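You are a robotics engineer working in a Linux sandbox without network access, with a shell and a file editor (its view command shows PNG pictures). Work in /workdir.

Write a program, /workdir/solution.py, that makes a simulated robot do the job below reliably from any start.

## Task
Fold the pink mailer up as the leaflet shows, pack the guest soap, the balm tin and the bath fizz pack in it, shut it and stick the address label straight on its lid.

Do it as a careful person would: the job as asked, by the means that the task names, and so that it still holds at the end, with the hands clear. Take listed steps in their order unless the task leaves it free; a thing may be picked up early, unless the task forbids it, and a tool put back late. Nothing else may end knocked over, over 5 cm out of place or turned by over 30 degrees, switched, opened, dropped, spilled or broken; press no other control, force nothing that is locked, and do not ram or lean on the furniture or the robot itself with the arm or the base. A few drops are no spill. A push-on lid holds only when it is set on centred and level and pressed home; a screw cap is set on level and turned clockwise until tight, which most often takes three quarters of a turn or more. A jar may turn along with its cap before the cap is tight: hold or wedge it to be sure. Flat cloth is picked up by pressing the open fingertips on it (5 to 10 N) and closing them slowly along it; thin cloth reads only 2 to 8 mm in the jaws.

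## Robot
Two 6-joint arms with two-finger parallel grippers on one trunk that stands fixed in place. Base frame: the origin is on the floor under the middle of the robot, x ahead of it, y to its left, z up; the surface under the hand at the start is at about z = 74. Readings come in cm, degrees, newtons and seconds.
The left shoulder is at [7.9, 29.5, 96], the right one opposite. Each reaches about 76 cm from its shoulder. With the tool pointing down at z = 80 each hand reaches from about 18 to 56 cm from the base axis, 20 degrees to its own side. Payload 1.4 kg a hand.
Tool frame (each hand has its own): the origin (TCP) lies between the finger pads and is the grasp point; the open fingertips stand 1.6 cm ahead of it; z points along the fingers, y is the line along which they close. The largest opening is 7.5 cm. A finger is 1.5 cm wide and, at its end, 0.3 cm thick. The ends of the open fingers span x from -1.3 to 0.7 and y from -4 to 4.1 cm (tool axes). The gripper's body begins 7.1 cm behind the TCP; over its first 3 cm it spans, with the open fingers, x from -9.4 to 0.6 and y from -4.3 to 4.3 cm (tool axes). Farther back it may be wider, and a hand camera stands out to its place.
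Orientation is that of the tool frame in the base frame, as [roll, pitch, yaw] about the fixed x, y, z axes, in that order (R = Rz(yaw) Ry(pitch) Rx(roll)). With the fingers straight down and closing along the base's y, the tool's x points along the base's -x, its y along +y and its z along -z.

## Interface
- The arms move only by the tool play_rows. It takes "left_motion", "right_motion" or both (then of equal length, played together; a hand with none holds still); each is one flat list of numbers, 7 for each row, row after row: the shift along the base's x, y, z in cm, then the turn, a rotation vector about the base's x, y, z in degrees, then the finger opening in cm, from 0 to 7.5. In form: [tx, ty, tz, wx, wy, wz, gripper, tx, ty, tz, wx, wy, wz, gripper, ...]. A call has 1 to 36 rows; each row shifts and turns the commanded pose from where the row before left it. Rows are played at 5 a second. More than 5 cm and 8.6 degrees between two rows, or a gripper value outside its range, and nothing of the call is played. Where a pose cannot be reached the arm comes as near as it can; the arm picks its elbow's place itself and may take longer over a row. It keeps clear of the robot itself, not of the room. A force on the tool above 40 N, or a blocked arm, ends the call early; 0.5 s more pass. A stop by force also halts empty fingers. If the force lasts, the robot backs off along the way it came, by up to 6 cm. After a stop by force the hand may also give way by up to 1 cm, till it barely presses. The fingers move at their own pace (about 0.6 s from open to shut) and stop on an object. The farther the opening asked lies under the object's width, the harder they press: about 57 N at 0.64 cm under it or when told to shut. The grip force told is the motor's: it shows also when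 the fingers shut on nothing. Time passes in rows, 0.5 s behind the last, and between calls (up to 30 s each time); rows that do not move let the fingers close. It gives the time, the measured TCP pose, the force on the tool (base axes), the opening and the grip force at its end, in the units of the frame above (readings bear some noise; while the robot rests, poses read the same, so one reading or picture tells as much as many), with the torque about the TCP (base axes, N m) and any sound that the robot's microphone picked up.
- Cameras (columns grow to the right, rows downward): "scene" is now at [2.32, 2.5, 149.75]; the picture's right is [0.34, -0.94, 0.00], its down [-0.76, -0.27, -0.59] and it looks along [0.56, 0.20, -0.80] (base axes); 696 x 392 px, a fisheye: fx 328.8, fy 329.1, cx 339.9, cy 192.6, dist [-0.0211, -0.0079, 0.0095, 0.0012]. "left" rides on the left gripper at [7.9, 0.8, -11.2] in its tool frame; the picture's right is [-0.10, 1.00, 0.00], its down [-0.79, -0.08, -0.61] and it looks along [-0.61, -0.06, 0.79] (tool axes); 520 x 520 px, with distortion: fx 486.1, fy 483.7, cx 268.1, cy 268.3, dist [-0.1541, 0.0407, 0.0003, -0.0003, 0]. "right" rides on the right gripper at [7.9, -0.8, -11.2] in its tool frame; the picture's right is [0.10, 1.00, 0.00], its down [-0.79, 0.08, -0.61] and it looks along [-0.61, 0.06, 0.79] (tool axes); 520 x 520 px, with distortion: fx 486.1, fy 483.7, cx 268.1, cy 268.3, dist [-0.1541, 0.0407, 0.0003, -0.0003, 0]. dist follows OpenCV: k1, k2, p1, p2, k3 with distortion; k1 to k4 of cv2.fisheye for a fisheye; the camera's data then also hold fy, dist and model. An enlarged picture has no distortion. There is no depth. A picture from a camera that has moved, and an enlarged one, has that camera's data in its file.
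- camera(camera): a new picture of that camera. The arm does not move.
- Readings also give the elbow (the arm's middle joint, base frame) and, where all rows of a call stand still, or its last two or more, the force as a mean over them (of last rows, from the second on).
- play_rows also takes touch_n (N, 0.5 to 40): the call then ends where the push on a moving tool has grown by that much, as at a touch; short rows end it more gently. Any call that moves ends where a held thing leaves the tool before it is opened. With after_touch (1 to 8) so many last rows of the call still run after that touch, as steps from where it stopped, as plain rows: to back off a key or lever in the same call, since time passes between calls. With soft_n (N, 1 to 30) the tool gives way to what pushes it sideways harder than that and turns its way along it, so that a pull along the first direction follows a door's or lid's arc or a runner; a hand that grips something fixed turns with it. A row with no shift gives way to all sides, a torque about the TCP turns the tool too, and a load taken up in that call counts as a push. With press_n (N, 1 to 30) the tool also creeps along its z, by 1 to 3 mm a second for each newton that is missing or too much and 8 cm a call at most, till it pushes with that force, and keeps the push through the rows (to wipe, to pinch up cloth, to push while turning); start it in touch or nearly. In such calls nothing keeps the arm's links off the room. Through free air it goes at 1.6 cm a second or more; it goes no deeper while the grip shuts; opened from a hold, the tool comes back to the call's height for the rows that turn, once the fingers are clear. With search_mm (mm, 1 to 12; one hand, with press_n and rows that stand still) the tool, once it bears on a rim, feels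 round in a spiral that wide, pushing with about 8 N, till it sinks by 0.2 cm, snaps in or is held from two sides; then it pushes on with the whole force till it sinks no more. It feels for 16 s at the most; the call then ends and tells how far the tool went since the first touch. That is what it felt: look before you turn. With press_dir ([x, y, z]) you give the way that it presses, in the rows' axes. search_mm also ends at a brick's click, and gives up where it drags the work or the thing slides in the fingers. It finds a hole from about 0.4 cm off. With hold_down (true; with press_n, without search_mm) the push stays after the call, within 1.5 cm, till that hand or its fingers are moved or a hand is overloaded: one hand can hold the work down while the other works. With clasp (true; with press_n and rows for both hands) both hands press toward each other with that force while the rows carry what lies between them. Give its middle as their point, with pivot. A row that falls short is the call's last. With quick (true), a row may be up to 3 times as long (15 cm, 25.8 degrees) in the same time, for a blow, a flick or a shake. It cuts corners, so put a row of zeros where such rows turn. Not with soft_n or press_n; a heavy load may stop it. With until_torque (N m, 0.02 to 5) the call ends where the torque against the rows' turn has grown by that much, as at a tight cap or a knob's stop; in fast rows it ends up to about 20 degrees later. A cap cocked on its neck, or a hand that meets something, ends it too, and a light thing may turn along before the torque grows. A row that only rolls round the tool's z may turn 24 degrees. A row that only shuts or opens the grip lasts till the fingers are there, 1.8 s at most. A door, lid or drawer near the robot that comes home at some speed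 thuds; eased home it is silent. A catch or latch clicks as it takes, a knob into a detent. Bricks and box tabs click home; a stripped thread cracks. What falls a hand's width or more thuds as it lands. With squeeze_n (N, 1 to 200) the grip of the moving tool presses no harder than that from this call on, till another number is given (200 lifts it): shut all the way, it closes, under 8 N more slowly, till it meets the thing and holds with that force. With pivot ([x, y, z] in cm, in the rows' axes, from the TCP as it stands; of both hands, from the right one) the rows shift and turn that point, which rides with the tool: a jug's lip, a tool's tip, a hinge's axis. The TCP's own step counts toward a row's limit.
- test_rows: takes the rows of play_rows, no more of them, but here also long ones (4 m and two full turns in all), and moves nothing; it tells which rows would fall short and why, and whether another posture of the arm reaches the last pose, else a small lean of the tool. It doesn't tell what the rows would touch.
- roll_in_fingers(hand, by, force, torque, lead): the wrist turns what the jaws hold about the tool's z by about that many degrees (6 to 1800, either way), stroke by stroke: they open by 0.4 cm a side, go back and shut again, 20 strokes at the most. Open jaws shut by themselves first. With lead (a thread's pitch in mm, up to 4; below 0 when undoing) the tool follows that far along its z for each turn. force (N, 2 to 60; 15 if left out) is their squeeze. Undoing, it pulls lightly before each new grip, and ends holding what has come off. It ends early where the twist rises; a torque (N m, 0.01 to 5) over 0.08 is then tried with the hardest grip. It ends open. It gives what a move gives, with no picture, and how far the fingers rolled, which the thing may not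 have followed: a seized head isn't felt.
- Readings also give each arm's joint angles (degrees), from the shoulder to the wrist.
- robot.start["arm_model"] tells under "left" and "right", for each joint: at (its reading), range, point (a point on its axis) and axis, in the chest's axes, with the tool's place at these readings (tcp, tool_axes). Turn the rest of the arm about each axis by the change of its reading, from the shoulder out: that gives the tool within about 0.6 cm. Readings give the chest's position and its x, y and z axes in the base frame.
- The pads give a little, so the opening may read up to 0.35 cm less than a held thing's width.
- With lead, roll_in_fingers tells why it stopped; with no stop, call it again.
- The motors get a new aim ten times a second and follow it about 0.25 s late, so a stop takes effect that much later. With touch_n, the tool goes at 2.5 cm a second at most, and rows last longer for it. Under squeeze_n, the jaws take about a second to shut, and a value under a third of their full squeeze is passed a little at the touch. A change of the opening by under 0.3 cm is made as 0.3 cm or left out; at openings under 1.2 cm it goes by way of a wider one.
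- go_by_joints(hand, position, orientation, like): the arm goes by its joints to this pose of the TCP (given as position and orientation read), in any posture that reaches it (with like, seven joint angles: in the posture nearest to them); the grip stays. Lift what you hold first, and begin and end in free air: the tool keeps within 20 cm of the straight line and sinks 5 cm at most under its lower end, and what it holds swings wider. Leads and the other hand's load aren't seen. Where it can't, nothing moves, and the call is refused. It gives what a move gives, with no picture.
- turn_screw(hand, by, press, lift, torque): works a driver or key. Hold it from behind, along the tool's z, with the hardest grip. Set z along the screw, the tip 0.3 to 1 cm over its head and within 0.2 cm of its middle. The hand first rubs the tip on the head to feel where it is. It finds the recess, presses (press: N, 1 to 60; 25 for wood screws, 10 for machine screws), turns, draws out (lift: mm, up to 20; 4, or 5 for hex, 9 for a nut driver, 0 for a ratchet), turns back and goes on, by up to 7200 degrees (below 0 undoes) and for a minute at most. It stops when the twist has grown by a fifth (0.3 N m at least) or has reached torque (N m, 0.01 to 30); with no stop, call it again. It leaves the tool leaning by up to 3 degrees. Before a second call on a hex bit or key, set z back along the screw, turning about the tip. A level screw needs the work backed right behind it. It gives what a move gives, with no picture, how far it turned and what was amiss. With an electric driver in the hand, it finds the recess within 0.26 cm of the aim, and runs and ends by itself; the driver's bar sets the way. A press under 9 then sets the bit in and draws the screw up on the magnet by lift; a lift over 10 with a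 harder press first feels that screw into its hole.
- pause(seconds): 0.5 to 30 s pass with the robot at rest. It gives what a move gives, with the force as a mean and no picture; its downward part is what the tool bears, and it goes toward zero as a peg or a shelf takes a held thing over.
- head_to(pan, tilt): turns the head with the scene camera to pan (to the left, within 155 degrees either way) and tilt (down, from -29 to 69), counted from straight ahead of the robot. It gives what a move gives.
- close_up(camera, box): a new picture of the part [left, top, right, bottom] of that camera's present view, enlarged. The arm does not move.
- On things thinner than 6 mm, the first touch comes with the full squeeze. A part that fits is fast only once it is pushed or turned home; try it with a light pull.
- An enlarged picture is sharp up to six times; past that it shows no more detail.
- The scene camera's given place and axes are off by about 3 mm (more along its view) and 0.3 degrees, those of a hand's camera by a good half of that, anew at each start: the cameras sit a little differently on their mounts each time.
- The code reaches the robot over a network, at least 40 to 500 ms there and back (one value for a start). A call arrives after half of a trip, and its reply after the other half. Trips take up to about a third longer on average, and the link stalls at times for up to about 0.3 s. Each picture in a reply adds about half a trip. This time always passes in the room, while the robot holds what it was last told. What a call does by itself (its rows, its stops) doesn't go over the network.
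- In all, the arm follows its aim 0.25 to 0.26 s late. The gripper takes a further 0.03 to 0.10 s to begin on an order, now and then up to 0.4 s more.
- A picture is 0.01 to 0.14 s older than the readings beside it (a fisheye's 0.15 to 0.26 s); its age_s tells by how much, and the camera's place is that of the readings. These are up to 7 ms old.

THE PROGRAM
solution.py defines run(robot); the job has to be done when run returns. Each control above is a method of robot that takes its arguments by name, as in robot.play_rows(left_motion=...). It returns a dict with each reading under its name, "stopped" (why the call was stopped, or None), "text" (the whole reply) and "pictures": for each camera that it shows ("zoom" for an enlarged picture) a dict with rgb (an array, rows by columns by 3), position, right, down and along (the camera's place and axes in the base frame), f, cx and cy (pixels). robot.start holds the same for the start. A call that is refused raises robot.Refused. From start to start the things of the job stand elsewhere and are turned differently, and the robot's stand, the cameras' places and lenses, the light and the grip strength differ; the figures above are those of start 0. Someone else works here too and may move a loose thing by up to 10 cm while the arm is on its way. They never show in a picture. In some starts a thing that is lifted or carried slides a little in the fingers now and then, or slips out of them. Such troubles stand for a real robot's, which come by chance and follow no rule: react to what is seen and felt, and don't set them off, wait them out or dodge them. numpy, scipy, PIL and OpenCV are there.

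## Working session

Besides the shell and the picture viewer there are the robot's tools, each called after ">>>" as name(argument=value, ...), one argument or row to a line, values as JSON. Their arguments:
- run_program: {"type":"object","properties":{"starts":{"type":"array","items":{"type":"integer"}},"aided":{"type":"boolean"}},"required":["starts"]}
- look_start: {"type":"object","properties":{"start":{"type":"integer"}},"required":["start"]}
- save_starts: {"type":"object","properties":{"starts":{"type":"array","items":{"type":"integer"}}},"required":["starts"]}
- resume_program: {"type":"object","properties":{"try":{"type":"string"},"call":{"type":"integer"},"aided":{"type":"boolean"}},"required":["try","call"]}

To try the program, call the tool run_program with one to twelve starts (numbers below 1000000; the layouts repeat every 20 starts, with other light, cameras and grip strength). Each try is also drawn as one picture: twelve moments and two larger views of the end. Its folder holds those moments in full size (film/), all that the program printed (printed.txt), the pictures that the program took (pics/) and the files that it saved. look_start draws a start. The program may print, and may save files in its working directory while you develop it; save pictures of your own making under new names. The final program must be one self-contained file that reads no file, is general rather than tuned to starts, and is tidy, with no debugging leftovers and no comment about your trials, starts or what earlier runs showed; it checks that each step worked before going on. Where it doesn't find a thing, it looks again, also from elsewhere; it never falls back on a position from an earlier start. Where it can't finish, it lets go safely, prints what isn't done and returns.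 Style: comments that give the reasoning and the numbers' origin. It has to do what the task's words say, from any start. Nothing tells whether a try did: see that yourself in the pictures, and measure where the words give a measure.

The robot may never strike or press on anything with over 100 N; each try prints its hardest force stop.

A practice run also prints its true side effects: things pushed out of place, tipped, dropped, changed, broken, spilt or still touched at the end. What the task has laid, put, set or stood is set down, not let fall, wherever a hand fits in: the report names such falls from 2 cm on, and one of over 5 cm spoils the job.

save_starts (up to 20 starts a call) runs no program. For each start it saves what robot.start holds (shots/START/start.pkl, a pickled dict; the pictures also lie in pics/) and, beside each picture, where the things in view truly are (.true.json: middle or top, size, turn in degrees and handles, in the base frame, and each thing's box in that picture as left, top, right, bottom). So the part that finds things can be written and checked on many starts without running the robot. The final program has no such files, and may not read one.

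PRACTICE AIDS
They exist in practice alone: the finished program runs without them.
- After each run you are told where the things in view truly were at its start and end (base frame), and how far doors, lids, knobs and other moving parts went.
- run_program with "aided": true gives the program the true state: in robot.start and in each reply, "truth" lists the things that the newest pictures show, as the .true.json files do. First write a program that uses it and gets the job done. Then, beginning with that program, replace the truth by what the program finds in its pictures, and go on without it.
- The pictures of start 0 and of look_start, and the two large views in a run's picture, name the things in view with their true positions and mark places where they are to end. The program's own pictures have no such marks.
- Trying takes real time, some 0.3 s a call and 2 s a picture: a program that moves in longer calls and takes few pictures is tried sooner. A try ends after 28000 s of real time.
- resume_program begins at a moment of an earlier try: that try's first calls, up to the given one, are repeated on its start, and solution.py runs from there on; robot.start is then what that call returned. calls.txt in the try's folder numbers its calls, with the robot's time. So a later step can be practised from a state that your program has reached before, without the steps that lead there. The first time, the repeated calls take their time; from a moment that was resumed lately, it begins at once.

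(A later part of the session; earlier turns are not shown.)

>>> run_program(
  starts=[0,3,5,8,9,17,1,15],
  aided=true,
)

```text
start 0: the program ran to its end; ended at 790 s after 400 calls; force stops 0; side effects: none; picture: runs/105_start0/film.png
truly, at the start (base frame, cm): pink mailer middle [34.4, -7.5, 74.1], turned -92.0 degrees; guest soap middle [44.9, 43.3, 75.9], turned -178.0 degrees; pink mailer inside top [34.8, -7.5, 74.3], turned -92.0 degrees; balm tin middle [45.1, 35.5, 75.8], turned -178.0 degrees; bath fizz pack middle [45.4, 27.7, 76.0], turned -178.0 degrees; address label middle [45.2, -35.6, 81.5], turned -78.0 degrees; pink mailer front wall middle [26.2, -7.2, 74.1], turned to 0.0 degrees (shut 90.0, open 0.0); pink mailer left inner wall middle [35.1, 9.9, 74.1], turned to 0.0 degrees (shut 90.0, open 0.0); pink mailer right front ear middle [25.9, -18.1, 74.1], turned to -0.0 degrees (shut 90.0, open 0.0); pink mailer left wall top middle [35.0, 7.0, 74.1], turned to 0.0 degrees (shut 90.0, open 0.0); pink mailer left front ear middle [26.7, 3.8, 74.1], turned to -0.0 degrees (shut 90.0, open 0.0); gift board middle [45.1, 35.5, 74.4], turned -178.0 degrees; pink mailer right outer wall middle [34.0, -19.0, 74.1], turned to -0.0 degrees (shut 90.0, open 0.0); pink mailer left outer wall middle [34.9, 4.0, 74.1], turned to -0.0 degrees (shut 90.0, open 0.0); pink mailer right wall top middle [33.9, -22.0, 74.1], turned to 0.0 degrees (shut 90.0, open 0.0); pink mailer back wall middle [42.8, -7.8, 74.1], turned to -0.0 degrees (shut 90.0, open 0.0)
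truly, at the end (base frame, cm): pink mailer middle [49.8, 4.6, 74.1], turned -78.0 degrees; guest soap middle [50.1, 2.5, 75.4], turned 104.0 degrees; pink mailer inside top [50.2, 4.7, 74.3], turned -78.0 degrees; balm tin middle [48.8, 2.1, 77.5], turned 178.0 degrees; bath fizz pack middle [47.9, 8.2, 75.5], turned -170.0 degrees; pink mailer tuck flap middle [44.4, 3.4, 86.8], turned to 0.1 degrees (shut 90.0, open 0.0); pink mailer front wall middle [44.3, 3.4, 76.8], turned to 89.5 degrees (shut 90.0, open 0.0); pink mailer right front ear middle [48.5, -4.4, 76.7], turned to 89.5 degrees (shut 90.0, open 0.0); pink mailer lid middle [50.7, 4.8, 82.5], turned to 55.1 degrees (shut 90.0, open 0.0); pink mailer right lid wing middle [51.3, -3.0, 80.9], turned to 87.7 degrees (shut 90.0, open 0.0); pink mailer right wall top middle [51.7, -3.7, 79.5], turned to 78.5 degrees (shut 90.0, open 0.0); pink mailer right inner wall middle [51.6, -3.3, 77.0], turned to 100.6 degrees (shut 90.0, open 0.0); pink mailer right outer wall middle [51.7, -4.0, 76.8], turned to 89.6 degrees (shut 90.0, open 0.0); pink mailer left front ear middle [44.8, 12.2, 76.7], turned to 89.5 degrees (shut 90.0, open 0.0); pink mailer left lid wing middle [47.9, 12.2, 80.9], turned to 87.7 degrees (shut 90.0, open 0.0); pink mailer left wall top middle [48.0, 12.9, 79.5], turned to 82.5 degrees (shut 90.0, open 0.0)
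truly, parts that move: pink mailer front wall turns from 90 (shut) to 0 (open) degrees: 0 at the start, 0 to 145.6 on the way, 89.5 at the end; pink mailer left inner wall turns from 90 (shut) to 0 (open) degrees: 0 at the start, 0 to 103 on the way, 96.6 at the end; pink mailer right front ear turns from 90 (shut) to 0 (open) degrees: -0 at the start, -26.1 to 170.9 on the way, 89.5 at the end; pink mailer left wall top turns from 90 (shut) to 0 (open) degrees: 0 at the start, 0 to 99.1 on the way, 82.5 at the end; pink mailer left front ear turns from 90 (shut) to 0 (open) degrees: -0 at the start, -26.1 to 161.8 on the way, 89.5 at the end; pink mailer right outer wall turns from 90 (shut) to 0 (open) degrees: -0 at the start, -2.2 to 90.5 on the way, 89.6 at the end; pink mailer left outer wall turns from 90 (shut) to 0 (open) degrees: -0 at the start, -0.1 to 90.5 on the way, 89.5 at the end; pink mailer right wall top turns from 90 (shut) to 0 (open) degrees: 0 at the start, -1 to 86.3 on the way, 78.5 at the end

start 3: the program ran to its end; ended at 904 s after 400 calls; force stops 0; side effects: gift box left side is still touched; gift box left inner is still touched; picture: runs/105_start3/film.png
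truly, at the start (base frame, cm): pink mailer middle [40.4, 3.2, 74.1], turned -57.0 degrees; guest soap middle [41.5, 27.7, 75.9], turned -25.0 degrees; pink mailer inside top [40.7, 3.4, 74.3], turned -57.0 degrees; balm tin middle [44.8, 34.8, 75.8], turned -25.0 degrees; bath fizz pack middle [48.1, 41.9, 76.0], turned -25.0 degrees; address label middle [40.2, -42.4, 81.5], turned -69.0 degrees; pink mailer front wall middle [33.4, -1.4, 74.1], turned to 0.0 degrees (shut 90.0, open 0.0); pink mailer right front ear middle [39.5, -10.5, 74.1], turned to -0.0 degrees (shut 90.0, open 0.0); pink mailer left front ear middle [27.5, 7.9, 74.1], turned to -0.0 degrees (shut 90.0, open 0.0); pink mailer right outer wall middle [46.7, -6.4, 74.1], turned to -0.0 degrees (shut 90.0, open 0.0); pink mailer right wall top middle [48.3, -8.9, 74.1], turned to 0.0 degrees (shut 90.0, open 0.0); pink mailer left outer wall middle [34.0, 12.8, 74.1], turned to -0.0 degrees (shut 90.0, open 0.0); pink mailer right inner wall middle [49.9, -11.4, 74.1], turned to 0.0 degrees (shut 90.0, open 0.0); pink mailer left wall top middle [32.4, 15.3, 74.1], turned to 0.0 degrees (shut 90.0, open 0.0); pink mailer back wall middle [47.3, 7.7, 74.1], turned to -0.0 degrees (shut 90.0, open 0.0); pink mailer left inner wall middle [30.8, 17.7, 74.1], turned to 0.0 degrees (shut 90.0, open 0.0)
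truly, at the end (base frame, cm): pink mailer middle [47.4, 1.2, 74.1], turned -92.0 degrees; guest soap middle [49.3, -0.9, 75.4], turned -91.0 degrees; pink mailer inside top [47.8, 1.2, 74.3], turned -92.0 degrees; balm tin middle [44.8, -0.5, 75.3], turned -46.0 degrees; bath fizz pack middle [47.6, 4.7, 75.5], turned -1.0 degrees; pink mailer left front ear middle [44.5, 9.8, 76.7], turned to 89.8 degrees (shut 90.0, open 0.0); pink mailer left inner wall middle [47.6, 9.4, 76.9], turned to 96.8 degrees (shut 90.0, open 0.0); pink mailer left outer wall middle [47.6, 10.0, 76.8], turned to 90.3 degrees (shut 90.0, open 0.0); pink mailer left wall top middle [47.6, 9.7, 79.5], turned to 83.8 degrees (shut 90.0, open 0.0); pink mailer right lid wing middle [50.2, -7.8, 84.7], turned to 51.1 degrees (shut 90.0, open 0.0); pink mailer left lid wing middle [50.3, 9.0, 84.6], turned to 85.0 degrees (shut 90.0, open 0.0); pink mailer front wall middle [41.7, 1.4, 76.8], turned to 89.7 degrees (shut 90.0, open 0.0); pink mailer right wall top middle [47.2, -7.3, 79.5], turned to 88.8 degrees (shut 90.0, open 0.0); pink mailer back wall middle [53.0, 1.1, 76.8], turned to 91.1 degrees (shut 90.0, open 0.0); pink mailer right outer wall middle [47.2, -7.6, 76.8], turned to 89.5 degrees (shut 90.0, open 0.0); pink mailer right inner wall middle [47.2, -6.9, 76.9], turned to 90.4 degrees (shut 90.0, open 0.0)
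truly, parts that move: pink mailer front wall turns from 90 (shut) to 0 (open) degrees: 0 at the start, 0 to 143.5 on the way, 89.7 at the end; pink mailer right front ear turns from 90 (shut) to 0 (open) degrees: -0 at the start, -20.2 to 168.2 on the way, 89.5 at the end; pink mailer left front ear turns from 90 (shut) to 0 (open) degrees: -0 at the start, -20.2 to 165.1 on the way, 89.8 at the end; pink mailer right outer wall turns from 90 (shut) to 0 (open) degrees: -0 at the start, -1.6 to 90.5 on the way, 89.5 at the end; pink mailer right wall top turns from 90 (shut) to 0 (open) degrees: 0 at the start, -1.1 to 98.2 on the way, 88.8 at the end; pink mailer left outer wall turns from 90 (shut) to 0 (open) degrees: -0 at the start, -0.7 to 90.5 on the way, 90.3 at the end; pink mailer right inner wall turns from 90 (shut) to 0 (open) degrees: 0 at the start, -1 to 107.3 on the way, 90.4 at the end; pink mailer left wall top turns from 90 (shut) to 0 (open) degrees: 0 at the start, -0.1 to 98.2 on the way, 83.8 at the end

start 5: the program ran to its end; ended at 1023 s after 433 calls; force stops 0; side effects: none; picture: runs/105_start5/film.png
truly, at the start (base frame, cm): pink mailer middle [40.2, -1.0, 74.1], turned -87.0 degrees; guest soap middle [48.1, 23.7, 75.9], turned -64.0 degrees; pink mailer inside top [40.6, -1.0, 74.3], turned -87.0 degrees; balm tin middle [55.1, 27.2, 75.8], turned -64.0 degrees; bath fizz pack middle [62.1, 30.6, 76.0], turned -64.0 degrees; pink mailer right front ear middle [32.6, -12.3, 74.1], turned to -0.0 degrees (shut 90.0, open 0.0); pink mailer front wall middle [32.0, -1.4, 74.1], turned to 0.0 degrees (shut 90.0, open 0.0); pink mailer right outer wall middle [40.7, -12.5, 74.1], turned to -0.0 degrees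 (shut 90.0, open 0.0); pink mailer right wall top middle [40.9, -15.5, 74.1], turned to 0.0 degrees (shut 90.0, open 0.0); pink mailer right inner wall middle [41.0, -18.4, 74.1], turned to 0.0 degrees (shut 90.0, open 0.0); pink mailer left front ear middle [31.6, 9.6, 74.1], turned to -0.0 degrees (shut 90.0, open 0.0); pink mailer right back ear middle [48.9, -11.6, 74.1], turned to 0.0 degrees (shut 90.0, open 0.0); pink mailer left outer wall middle [39.7, 10.5, 74.1], turned to -0.0 degrees (shut 90.0, open 0.0); pink mailer back wall middle [48.5, -0.7, 74.1], turned to -0.0 degrees (shut 90.0, open 0.0); pink mailer left wall top middle [39.6, 13.5, 74.1], turned to 0.0 degrees (shut 90.0, open 0.0); pink mailer left inner wall middle [39.5, 16.4, 74.1], turned to 0.0 degrees (shut 90.0, open 0.0)
truly, at the end (base frame, cm): pink mailer middle [49.3, 1.6, 74.1], turned -90.0 degrees; guest soap middle [51.4, -0.5, 75.4], turned -90.0 degrees; pink mailer inside top [49.7, 1.6, 74.3], turned -90.0 degrees; balm tin middle [46.2, -0.3, 75.3], turned -64.0 degrees; bath fizz pack middle [48.8, 5.1, 75.5], turned -3.0 degrees; pink mailer tuck flap middle [44.0, 1.6, 78.8], turned to 97.7 degrees (shut 90.0, open 0.0); pink mailer front wall middle [43.7, 1.6, 76.8], turned to 89.4 degrees (shut 90.0, open 0.0); pink mailer lid middle [49.4, 1.6, 80.3], turned to 80.2 degrees (shut 90.0, open 0.0); pink mailer right front ear middle [46.1, -6.9, 76.7], turned to 89.5 degrees (shut 90.0, open 0.0); pink mailer right lid wing middle [49.0, -6.2, 78.4], turned to 88.5 degrees (shut 90.0, open 0.0); pink mailer right wall top middle [49.3, -7.0, 79.5], turned to 81.3 degrees (shut 90.0, open 0.0); pink mailer right inner wall middle [49.3, -6.6, 77.0], turned to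 97.9 degrees (shut 90.0, open 0.0); pink mailer right outer wall middle [49.3, -7.3, 76.8], turned to 89.5 degrees (shut 90.0, open 0.0); pink mailer left front ear middle [46.2, 10.1, 76.7], turned to 89.5 degrees (shut 90.0, open 0.0); pink mailer left lid wing middle [49.1, 9.3, 78.4], turned to 88.5 degrees (shut 90.0, open 0.0); pink mailer left wall top middle [49.4, 10.1, 79.5], turned to 87.1 degrees (shut 90.0, open 0.0)
truly, parts that move: pink mailer right front ear turns from 90 (shut) to 0 (open) degrees: -0 at the start, -23.6 to 165.6 on the way, 89.5 at the end; pink mailer front wall turns from 90 (shut) to 0 (open) degrees: 0 at the start, 0 to 144.7 on the way, 89.4 at the end; pink mailer right outer wall turns from 90 (shut) to 0 (open) degrees: -0 at the start, -0.9 to 90.5 on the way, 89.5 at the end; pink mailer right wall top turns from 90 (shut) to 0 (open) degrees: 0 at the start, -0.1 to 99.4 on the way, 81.3 at the end; pink mailer right inner wall turns from 90 (shut) to 0 (open) degrees: 0 at the start, 0 to 107.2 on the way, 97.9 at the end; pink mailer left front ear turns from 90 (shut) to 0 (open) degrees: -0 at the start, -23.6 to 168.3 on the way, 89.5 at the end; pink mailer right back ear turns from 90 (shut) to 0 (open) degrees: 0 at the start, 0 to 170 on the way, 89.5 at the end; pink mailer left outer wall turns from 90 (shut) to 0 (open) degrees: -0 at the start, -1.5 to 90.5 on the way, 89.5 at the end

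start 8: the program ran to its end; ended at 818 s after 380 calls; force stops 0; side effects: none; picture: runs/105_start8/film.png
truly, at the start (base frame, cm): pink mailer middle [39.9, 10.6, 74.1], turned -79.0 degrees; guest soap middle [46.0, 48.1, 75.9], turned 107.0 degrees; pink mailer inside top [40.3, 10.7, 74.3], turned -79.0 degrees; balm tin middle [38.5, 45.9, 75.8], turned 106.0 degrees; bath fizz pack middle [31.0, 43.7, 76.0], turned 107.0 degrees; address label middle [37.1, -31.7, 81.5], turned -55.0 degrees; label feeder middle [40.2, -29.5, 77.7], turned -55.0 degrees; pink mailer left inner wall middle [36.7, 27.7, 74.1], turned to 0.0 degrees (shut 90.0, open 0.0); gift board middle [38.5, 45.9, 74.4], turned 107.0 degrees; pink mailer left wall top middle [37.3, 24.9, 74.1], turned to 0.0 degrees (shut 90.0, open 0.0); pink mailer left outer wall middle [37.8, 21.9, 74.1], turned to -0.0 degrees (shut 90.0, open 0.0); pink mailer left front ear middle [29.9, 19.9, 74.1], turned to -0.0 degrees (shut 90.0, open 0.0); pink mailer left back ear middle [45.9, 22.9, 74.1], turned to 0.0 degrees (shut 90.0, open 0.0); pink mailer left lid wing middle [54.4, 23.1, 74.1], turned to 0.0 degrees (shut 90.0, open 0.0); pink mailer front wall middle [31.8, 9.1, 74.1], turned to 0.0 degrees (shut 90.0, open 0.0); pink mailer back wall middle [48.1, 12.2, 74.1], turned to -0.0 degrees (shut 90.0, open 0.0)
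truly, at the end (base frame, cm): pink mailer middle [48.1, 3.3, 74.1], turned -90.0 degrees; guest soap middle [50.0, 1.2, 75.4], turned 91.0 degrees; pink mailer inside top [48.5, 3.3, 74.3], turned -90.0 degrees; balm tin middle [45.2, 1.6, 75.3], turned 87.0 degrees; bath fizz pack middle [47.7, 7.0, 75.5], turned 1.0 degrees; pink mailer front wall middle [42.4, 3.2, 76.8], turned to 89.2 degrees (shut 90.0, open 0.0); pink mailer tuck flap middle [42.7, 3.2, 76.7], turned to 88.3 degrees (shut 90.0, open 0.0); pink mailer lid middle [48.1, 3.3, 79.2], turned to 91.2 degrees (shut 90.0, open 0.0); pink mailer right front ear middle [44.9, -5.3, 76.7], turned to 89.5 degrees (shut 90.0, open 0.0); pink mailer right wall top middle [48.1, -5.3, 79.5], turned to 78.8 degrees (shut 90.0, open 0.0); pink mailer right lid wing middle [48.1, -4.5, 77.3], turned to 88.8 degrees (shut 90.0, open 0.0); pink mailer right inner wall middle [48.1, -4.9, 77.0], turned to 100.3 degrees (shut 90.0, open 0.0); pink mailer right outer wall middle [48.1, -5.6, 76.8], turned to 89.6 degrees (shut 90.0, open 0.0); pink mailer left front ear middle [44.8, 11.7, 76.7], turned to 89.5 degrees (shut 90.0, open 0.0); pink mailer left wall top middle [48.0, 11.8, 79.5], turned to 83.8 degrees (shut 90.0, open 0.0); pink mailer left lid wing middle [48.0, 11.0, 77.3], turned to 88.8 degrees (shut 90.0, open 0.0)
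truly, parts that move: pink mailer left inner wall turns from 90 (shut) to 0 (open) degrees: 0 at the start, 0 to 101.7 on the way, 95.3 at the end; pink mailer left wall top turns from 90 (shut) to 0 (open) degrees: 0 at the start, -0.1 to 99.6 on the way, 83.8 at the end; pink mailer left outer wall turns from 90 (shut) to 0 (open) degrees: -0 at the start, -0.8 to 90.5 on the way, 89.5 at the end; pink mailer left front ear turns from 90 (shut) to 0 (open) degrees: -0 at the start, -7.2 to 168 on the way, 89.5 at the end; pink mailer left back ear turns from 90 (shut) to 0 (open) degrees: 0 at the start, 0 to 172 on the way, 89.5 at the end; pink mailer left lid wing turns from 90 (shut) to 0 (open) degrees: 0 at the start, 0 to 145.3 on the way, 88.8 at the end; pink mailer front wall turns from 90 (shut) to 0 (open) degrees: 0 at the start, 0 to 138.1 on the way, 89.2 at the end; pink mailer back wall turns from 90 (shut) to 0 (open) degrees: -0 at the start, -0 to 90.3 on the way, 90.3 at the end

start 9: the program ran to its end; ended at 864 s after 351 calls; force stops 0; side effects: none; picture: runs/105_start9/film.png
truly, at the start (base frame, cm): pink mailer middle [37.9, -1.9, 74.1], turned -98.0 degrees; guest soap middle [55.3, 22.2, 75.9], turned 57.0 degrees; pink mailer inside top [38.3, -2.0, 74.3], turned -98.0 degrees; balm tin middle [48.8, 26.4, 75.8], turned 57.0 degrees; bath fizz pack middle [42.2, 30.6, 76.0], turned 57.0 degrees; address label middle [35.3, -47.5, 81.5], turned -62.0 degrees; pink mailer right front ear middle [28.3, -11.7, 74.1], turned to -0.0 degrees (shut 90.0, open 0.0); pink mailer right outer wall middle [36.3, -13.3, 74.1], turned to -0.0 degrees (shut 90.0, open 0.0); pink mailer right wall top middle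 [35.9, -16.3, 74.1], turned to 0.0 degrees (shut 90.0, open 0.0); pink mailer right inner wall middle [35.5, -19.2, 74.1], turned to 0.0 degrees (shut 90.0, open 0.0); pink mailer front wall middle [29.7, -0.8, 74.1], turned to 0.0 degrees (shut 90.0, open 0.0); pink mailer right back ear middle [44.5, -13.9, 74.1], turned to 0.0 degrees (shut 90.0, open 0.0); pink mailer back wall middle [46.1, -3.1, 74.1], turned to -0.0 degrees (shut 90.0, open 0.0); pink mailer right lid wing middle [53.0, -13.7, 74.1], turned to 0.0 degrees (shut 90.0, open 0.0); pink mailer left front ear middle [31.3, 10.1, 74.1], turned to -0.0 degrees (shut 90.0, open 0.0); pink mailer left outer wall middle [39.5, 9.5, 74.1], turned to -0.0 degrees (shut 90.0, open 0.0)
truly, at the end (base frame, cm): pink mailer middle [47.7, 3.8, 74.1], turned -89.0 degrees; guest soap middle [49.8, 1.6, 75.4], turned 91.0 degrees; pink mailer inside top [48.1, 3.8, 74.3], turned -89.0 degrees; balm tin middle [44.7, 1.7, 75.3], turned 75.0 degrees; bath fizz pack middle [47.5, 7.5, 75.5], turned 1.0 degrees; pink mailer tuck flap middle [42.4, 3.7, 78.8], turned to 97.9 degrees (shut 90.0, open 0.0); pink mailer front wall middle [42.1, 3.7, 76.8], turned to 89.4 degrees (shut 90.0, open 0.0); pink mailer lid middle [47.8, 3.8, 80.3], turned to 80.0 degrees (shut 90.0, open 0.0); pink mailer right front ear middle [44.6, -4.8, 76.7], turned to 89.5 degrees (shut 90.0, open 0.0); pink mailer right lid wing middle [47.5, -4.0, 78.4], turned to 88.5 degrees (shut 90.0, open 0.0); pink mailer right wall top middle [47.8, -4.7, 79.5], turned to 82.9 degrees (shut 90.0, open 0.0); pink mailer right inner wall middle [47.8, -4.3, 76.9], turned to 96.3 degrees (shut 90.0, open 0.0); pink mailer right outer wall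 middle [47.9, -5.1, 76.8], turned to 89.5 degrees (shut 90.0, open 0.0); pink mailer left front ear middle [44.4, 12.3, 76.7], turned to 89.5 degrees (shut 90.0, open 0.0); pink mailer left lid wing middle [47.3, 11.5, 78.4], turned to 88.5 degrees (shut 90.0, open 0.0); pink mailer left wall top middle [47.6, 12.3, 79.5], turned to 82.6 degrees (shut 90.0, open 0.0)
truly, parts that move: pink mailer right front ear turns from 90 (shut) to 0 (open) degrees: -0 at the start, -25.2 to 171.1 on the way, 89.5 at the end; pink mailer right outer wall turns from 90 (shut) to 0 (open) degrees: -0 at the start, -1.5 to 90.5 on the way, 89.5 at the end; pink mailer right wall top turns from 90 (shut) to 0 (open) degrees: 0 at the start, -1.1 to 99.5 on the way, 82.9 at the end; pink mailer right inner wall turns from 90 (shut) to 0 (open) degrees: 0 at the start, -0.9 to 102.4 on the way, 96.3 at the end; pink mailer front wall turns from 90 (shut) to 0 (open) degrees: 0 at the start, 0 to 145.3 on the way, 89.4 at the end; pink mailer right back ear turns from 90 (shut) to 0 (open) degrees: 0 at the start, 0 to 170.6 on the way, 89.5 at the end; pink mailer back wall turns from 90 (shut) to 0 (open) degrees: -0 at the start, -0 to 91.4 on the way, 91.4 at the end; pink mailer right lid wing turns from 90 (shut) to 0 (open) degrees: 0 at the start, 0 to 149.7 on the way, 88.5 at the end

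start 17: the program ran to its end; ended at 726 s after 366 calls; force stops 0; side effects: gift box left side is still touched; gift box left inner is still touched; picture: runs/105_start17/film.png
truly, at the start (base frame, cm): pink mailer middle [35.4, -3.0, 74.1], turned -102.0 degrees; guest soap middle [37.2, 29.3, 75.9], turned -81.0 degrees; pink mailer inside top [35.8, -3.1, 74.3], turned -102.0 degrees; balm tin middle [44.9, 30.6, 75.8], turned -81.0 degrees; bath fizz pack middle [52.6, 31.8, 76.0], turned -81.0 degrees; address label middle [41.2, -44.3, 81.5], turned -120.0 degrees; pink mailer right front ear middle [25.2, -12.1, 74.1], turned to -0.0 degrees (shut 90.0, open 0.0); pink mailer front wall middle [27.4, -1.3, 74.1], turned to 0.0 degrees (shut 90.0, open 0.0); pink mailer right outer wall middle [33.1, -14.3, 74.1], turned to -0.0 degrees (shut 90.0, open 0.0); pink mailer right wall top middle [32.5, -17.2, 74.1], turned to 0.0 degrees (shut 90.0, open 0.0); pink mailer left inner wall middle [39.0, 14.0, 74.1], turned to 0.0 degrees (shut 90.0, open 0.0); pink mailer right inner wall middle [31.9, -20.1, 74.1], turned to 0.0 degrees (shut 90.0, open 0.0); gift board middle [44.9, 30.6, 74.4], turned -81.0 degrees; pink mailer left wall top middle [38.4, 11.1, 74.1], turned to 0.0 degrees (shut 90.0, open 0.0); pink mailer left front ear middle [29.7, 9.4, 74.1], turned to -0.0 degrees (shut 90.0, open 0.0); pink mailer left outer wall middle [37.8, 8.2, 74.1], turned to -0.0 degrees (shut 90.0, open 0.0)
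truly, at the end (base frame, cm): pink mailer middle [47.5, 1.2, 74.1], turned -92.0 degrees; guest soap middle [49.7, -0.9, 75.4], turned -90.0 degrees; pink mailer inside top [47.9, 1.2, 74.3], turned -92.0 degrees; balm tin middle [44.7, -0.7, 75.3], turned -80.0 degrees; bath fizz pack middle [47.7, 4.8, 75.5], turned -4.0 degrees; pink mailer left front ear middle [44.6, 9.9, 76.7], turned to 89.7 degrees (shut 90.0, open 0.0); pink mailer left inner wall middle [47.8, 9.4, 76.9], turned to 95.7 degrees (shut 90.0, open 0.0); pink mailer left outer wall middle [47.8, 10.0, 76.8], turned to 90.2 degrees (shut 90.0, open 0.0); pink mailer left wall top middle [47.8, 9.7, 79.5], turned to 84.8 degrees (shut 90.0, open 0.0); pink mailer right lid wing middle [50.2, -7.8, 84.7], turned to 50.9 degrees (shut 90.0, open 0.0); pink mailer left lid wing middle [50.5, 9.0, 84.7], turned to 83.3 degrees (shut 90.0, open 0.0); pink mailer front wall middle [41.8, 1.5, 76.8], turned to 89.7 degrees (shut 90.0, open 0.0); pink mailer right wall top middle [47.1, -7.3, 79.5], turned to 87.9 degrees (shut 90.0, open 0.0); pink mailer back wall middle [53.1, 1.0, 76.8], turned to 91.1 degrees (shut 90.0, open 0.0); pink mailer right outer wall middle [47.1, -7.6, 76.8], turned to 89.5 degrees (shut 90.0, open 0.0); pink mailer right inner wall middle [47.1, -6.9, 76.9], turned to 91.3 degrees (shut 90.0, open 0.0)
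truly, parts that move: pink mailer right front ear turns from 90 (shut) to 0 (open) degrees: -0 at the start, -12.5 to 170.1 on the way, 89.5 at the end; pink mailer front wall turns from 90 (shut) to 0 (open) degrees: 0 at the start, 0 to 140.6 on the way, 89.7 at the end; pink mailer right outer wall turns from 90 (shut) to 0 (open) degrees: -0 at the start, -1.2 to 90.5 on the way, 89.5 at the end; pink mailer right wall top turns from 90 (shut) to 0 (open) degrees: 0 at the start, -0.6 to 93 on the way, 87.9 at the end; pink mailer left inner wall turns from 90 (shut) to 0 (open) degrees: 0 at the start, -0.4 to 104.5 on the way, 95.7 at the end; pink mailer right inner wall turns from 90 (shut) to 0 (open) degrees: 0 at the start, -0.5 to 102.6 on the way, 91.3 at the end; pink mailer left wall top turns from 90 (shut) to 0 (open) degrees: 0 at the start, -0.5 to 98.4 on the way, 84.8 at the end; pink mailer left front ear turns from 90 (shut) to 0 (open) degrees: -0 at the start, -12.5 to 172 on the way, 89.7 at the end

start 1: the program ran to its end; ended at 979 s after 421 calls; force stops 0; side effects: none; picture: runs/105_start1/film.png
truly, at the start (base frame, cm): pink mailer middle [42.6, -5.9, 74.1], turned -102.0 degrees; guest soap middle [55.0, 27.5, 75.9], turned -25.0 degrees; pink mailer inside top [43.0, -6.0, 74.3], turned -102.0 degrees; balm tin middle [58.3, 34.6, 75.8], turned -25.0 degrees; bath fizz pack middle [61.6, 41.7, 76.0], turned -25.0 degrees; address label middle [46.0, -42.4, 81.5], turned -53.0 degrees; pink mailer right front ear middle [32.4, -15.0, 74.1], turned to -0.0 degrees (shut 90.0, open 0.0); pink mailer front wall middle [34.5, -4.2, 74.1], turned to 0.0 degrees (shut 90.0, open 0.0); pink mailer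 right outer wall middle [40.3, -17.1, 74.1], turned to -0.0 degrees (shut 90.0, open 0.0); pink mailer right wall top middle [39.7, -20.1, 74.1], turned to 0.0 degrees (shut 90.0, open 0.0); pink mailer right inner wall middle [39.1, -22.9, 74.1], turned to 0.0 degrees (shut 90.0, open 0.0); pink mailer right back ear middle [48.4, -18.3, 74.1], turned to 0.0 degrees (shut 90.0, open 0.0); pink mailer left front ear middle [36.9, 6.5, 74.1], turned to -0.0 degrees (shut 90.0, open 0.0); pink mailer back wall middle [50.8, -7.6, 74.1], turned to -0.0 degrees (shut 90.0, open 0.0); pink mailer left outer wall middle [45.0, 5.4, 74.1], turned to -0.0 degrees (shut 90.0, open 0.0); pink mailer left wall top middle [45.6, 8.3, 74.1], turned to 0.0 degrees (shut 90.0, open 0.0)
truly, at the end (base frame, cm): pink mailer middle [48.8, 3.8, 74.1], turned -85.0 degrees; guest soap middle [50.0, 1.8, 75.4], turned -85.0 degrees; pink mailer inside top [49.2, 3.8, 74.3], turned -85.0 degrees; balm tin middle [46.6, 1.4, 76.5], turned -38.0 degrees; bath fizz pack middle [47.4, 7.4, 75.5], turned 5.0 degrees; pink mailer front wall middle [43.1, 3.3, 76.8], turned to 89.1 degrees (shut 90.0, open 0.0); pink mailer tuck flap middle [43.4, 3.4, 76.7], turned to 88.5 degrees (shut 90.0, open 0.0); pink mailer lid middle [48.8, 3.8, 79.2], turned to 91.0 degrees (shut 90.0, open 0.0); pink mailer right front ear middle [46.3, -5.0, 76.7], turned to 89.5 degrees (shut 90.0, open 0.0); pink mailer right wall top middle [49.5, -4.7, 79.5], turned to 82.7 degrees (shut 90.0, open 0.0); pink mailer right lid wing middle [49.4, -3.9, 77.3], turned to 88.8 degrees (shut 90.0, open 0.0); pink mailer right inner wall middle [49.4, -4.3, 76.9], turned to 96.5 degrees (shut 90.0, open 0.0);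 pink mailer right outer wall middle [49.5, -5.0, 76.8], turned to 89.5 degrees (shut 90.0, open 0.0); pink mailer left front ear middle [44.9, 12.0, 76.7], turned to 89.5 degrees (shut 90.0, open 0.0); pink mailer left lid wing middle [48.1, 11.5, 77.3], turned to 88.8 degrees (shut 90.0, open 0.0); pink mailer left wall top middle [48.1, 12.3, 79.5], turned to 81.7 degrees (shut 90.0, open 0.0)
truly, parts that move: pink mailer right front ear turns from 90 (shut) to 0 (open) degrees: -0 at the start, -27.9 to 169.7 on the way, 89.5 at the end; pink mailer front wall turns from 90 (shut) to 0 (open) degrees: 0 at the start, 0 to 146.4 on the way, 89.1 at the end; pink mailer right outer wall turns from 90 (shut) to 0 (open) degrees: -0 at the start, -1.6 to 90.5 on the way, 89.5 at the end; pink mailer right wall top turns from 90 (shut) to 0 (open) degrees: 0 at the start, -1 to 98.7 on the way, 82.7 at the end; pink mailer right inner wall turns from 90 (shut) to 0 (open) degrees: 0 at the start, -0.9 to 108.6 on the way, 96.5 at the end; pink mailer right back ear turns from 90 (shut) to 0 (open) degrees: 0 at the start, 0 to 172 on the way, 89.5 at the end; pink mailer left front ear turns from 90 (shut) to 0 (open) degrees: -0 at the start, -24.9 to 172 on the way, 89.5 at the end; pink mailer back wall turns from 90 (shut) to 0 (open) degrees: -0 at the start, -0 to 90.4 on the way, 90.4 at the end

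start 15: the program ran to its end; ended at 793 s after 374 calls; force stops 0; side effects: gift box left side is still touched; gift box left inner is still touched; picture: runs/105_start15/film.png
truly, at the start (base frame, cm): pink mailer middle [36.5, 9.5, 74.1], turned -104.0 degrees; guest soap middle [56.3, 47.4, 75.9], turned 117.0 degrees; pink mailer inside top [36.9, 9.4, 74.3], turned -104.0 degrees; balm tin middle [49.3, 43.9, 75.8], turned 117.0 degrees; bath fizz pack middle [42.3, 40.4, 76.0], turned 117.0 degrees; address label middle [48.4, -28.3, 81.5], turned -63.0 degrees; label feeder middle [51.8, -26.6, 77.7], turned -63.0 degrees; pink mailer right inner wall middle [32.2, -7.3, 74.1], turned to 0.0 degrees (shut 90.0, open 0.0); pink mailer right wall top middle [32.9, -4.5, 74.1], turned to 0.0 degrees (shut 90.0, open 0.0); gift board middle [49.3, 43.9, 74.4], turned 117.0 degrees; pink mailer right outer wall middle [33.7, -1.6, 74.1], turned to -0.0 degrees (shut 90.0, open 0.0); pink mailer right back ear middle [41.7, -3.1, 74.1], turned to 0.0 degrees (shut 90.0, open 0.0); pink mailer right front ear middle [25.9, 0.9, 74.1], turned to -0.0 degrees (shut 90.0, open 0.0); pink mailer right lid wing middle [50.2, -3.9, 74.1], turned to 0.0 degrees (shut 90.0, open 0.0)
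truly, at the end (base frame, cm): pink mailer middle [47.0, 1.3, 74.1], turned -92.0 degrees; guest soap middle [49.2, -0.5, 75.4], turned 88.0 degrees; pink mailer inside top [47.4, 1.3, 74.3], turned -92.0 degrees; balm tin middle [44.3, -0.2, 75.3], turned 107.0 degrees; bath fizz pack middle [47.0, 5.2, 75.5], turned 178.0 degrees; pink mailer left front ear middle [44.1, 9.9, 76.7], turned to 89.8 degrees (shut 90.0, open 0.0); pink mailer left wall top middle [47.3, 9.8, 79.5], turned to 82.6 degrees (shut 90.0, open 0.0); pink mailer left inner wall middle [47.3, 9.5, 76.9], turned to 97.9 degrees (shut 90.0, open 0.0); pink mailer left outer wall middle [47.3, 10.2, 76.8], turned to 90.4 degrees (shut 90.0, open 0.0); pink mailer right lid wing middle [50.0, -7.6, 84.7], turned to 51.3 degrees (shut 90.0, open 0.0); pink mailer left lid wing middle [50.0, 9.2, 84.7], turned to 83.3 degrees (shut 90.0, open 0.0); pink mailer front wall middle [41.4, 1.5, 76.8], turned to 89.7 degrees (shut 90.0, open 0.0); pink mailer right wall top middle [46.8, -7.2, 79.5], turned to 86.3 degrees (shut 90.0, open 0.0); pink mailer back wall middle [52.6, 1.2, 76.8], turned to 91.2 degrees (shut 90.0, open 0.0); pink mailer right outer wall middle [46.8, -7.5, 76.8], turned to 89.5 degrees (shut 90.0, open 0.0); pink mailer right inner wall middle [46.8, -6.8, 76.9], turned to 92.9 degrees (shut 90.0, open 0.0)
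truly, parts that move: pink mailer right inner wall turns from 90 (shut) to 0 (open) degrees: 0 at the start, -0.2 to 105.4 on the way, 92.9 at the end; pink mailer right wall top turns from 90 (shut) to 0 (open) degrees: 0 at the start, -0.3 to 98.7 on the way, 86.3 at the end; pink mailer right outer wall turns from 90 (shut) to 0 (open) degrees: -0 at the start, -0.9 to 90.5 on the way, 89.5 at the end; pink mailer right back ear turns from 90 (shut) to 0 (open) degrees: 0 at the start, 0 to 172 on the way, 89.5 at the end; pink mailer right front ear turns from 90 (shut) to 0 (open) degrees: -0 at the start, -23.1 to 169.5 on the way, 89.5 at the end; pink mailer right lid wing turns from 90 (shut) to 0 (open) degrees: 0 at the start, 0 to 101.9 on the way, 51.3 at the end; pink mailer left front ear turns from 90 (shut) to 0 (open) degrees: -0 at the start, -21.3 to 171.7 on the way, 89.8 at the end; pink mailer left inner wall turns from 90 (shut) to 0 (open) degrees: 0 at the start, 0 to 105.7 on the way, 97.9 at the end
```

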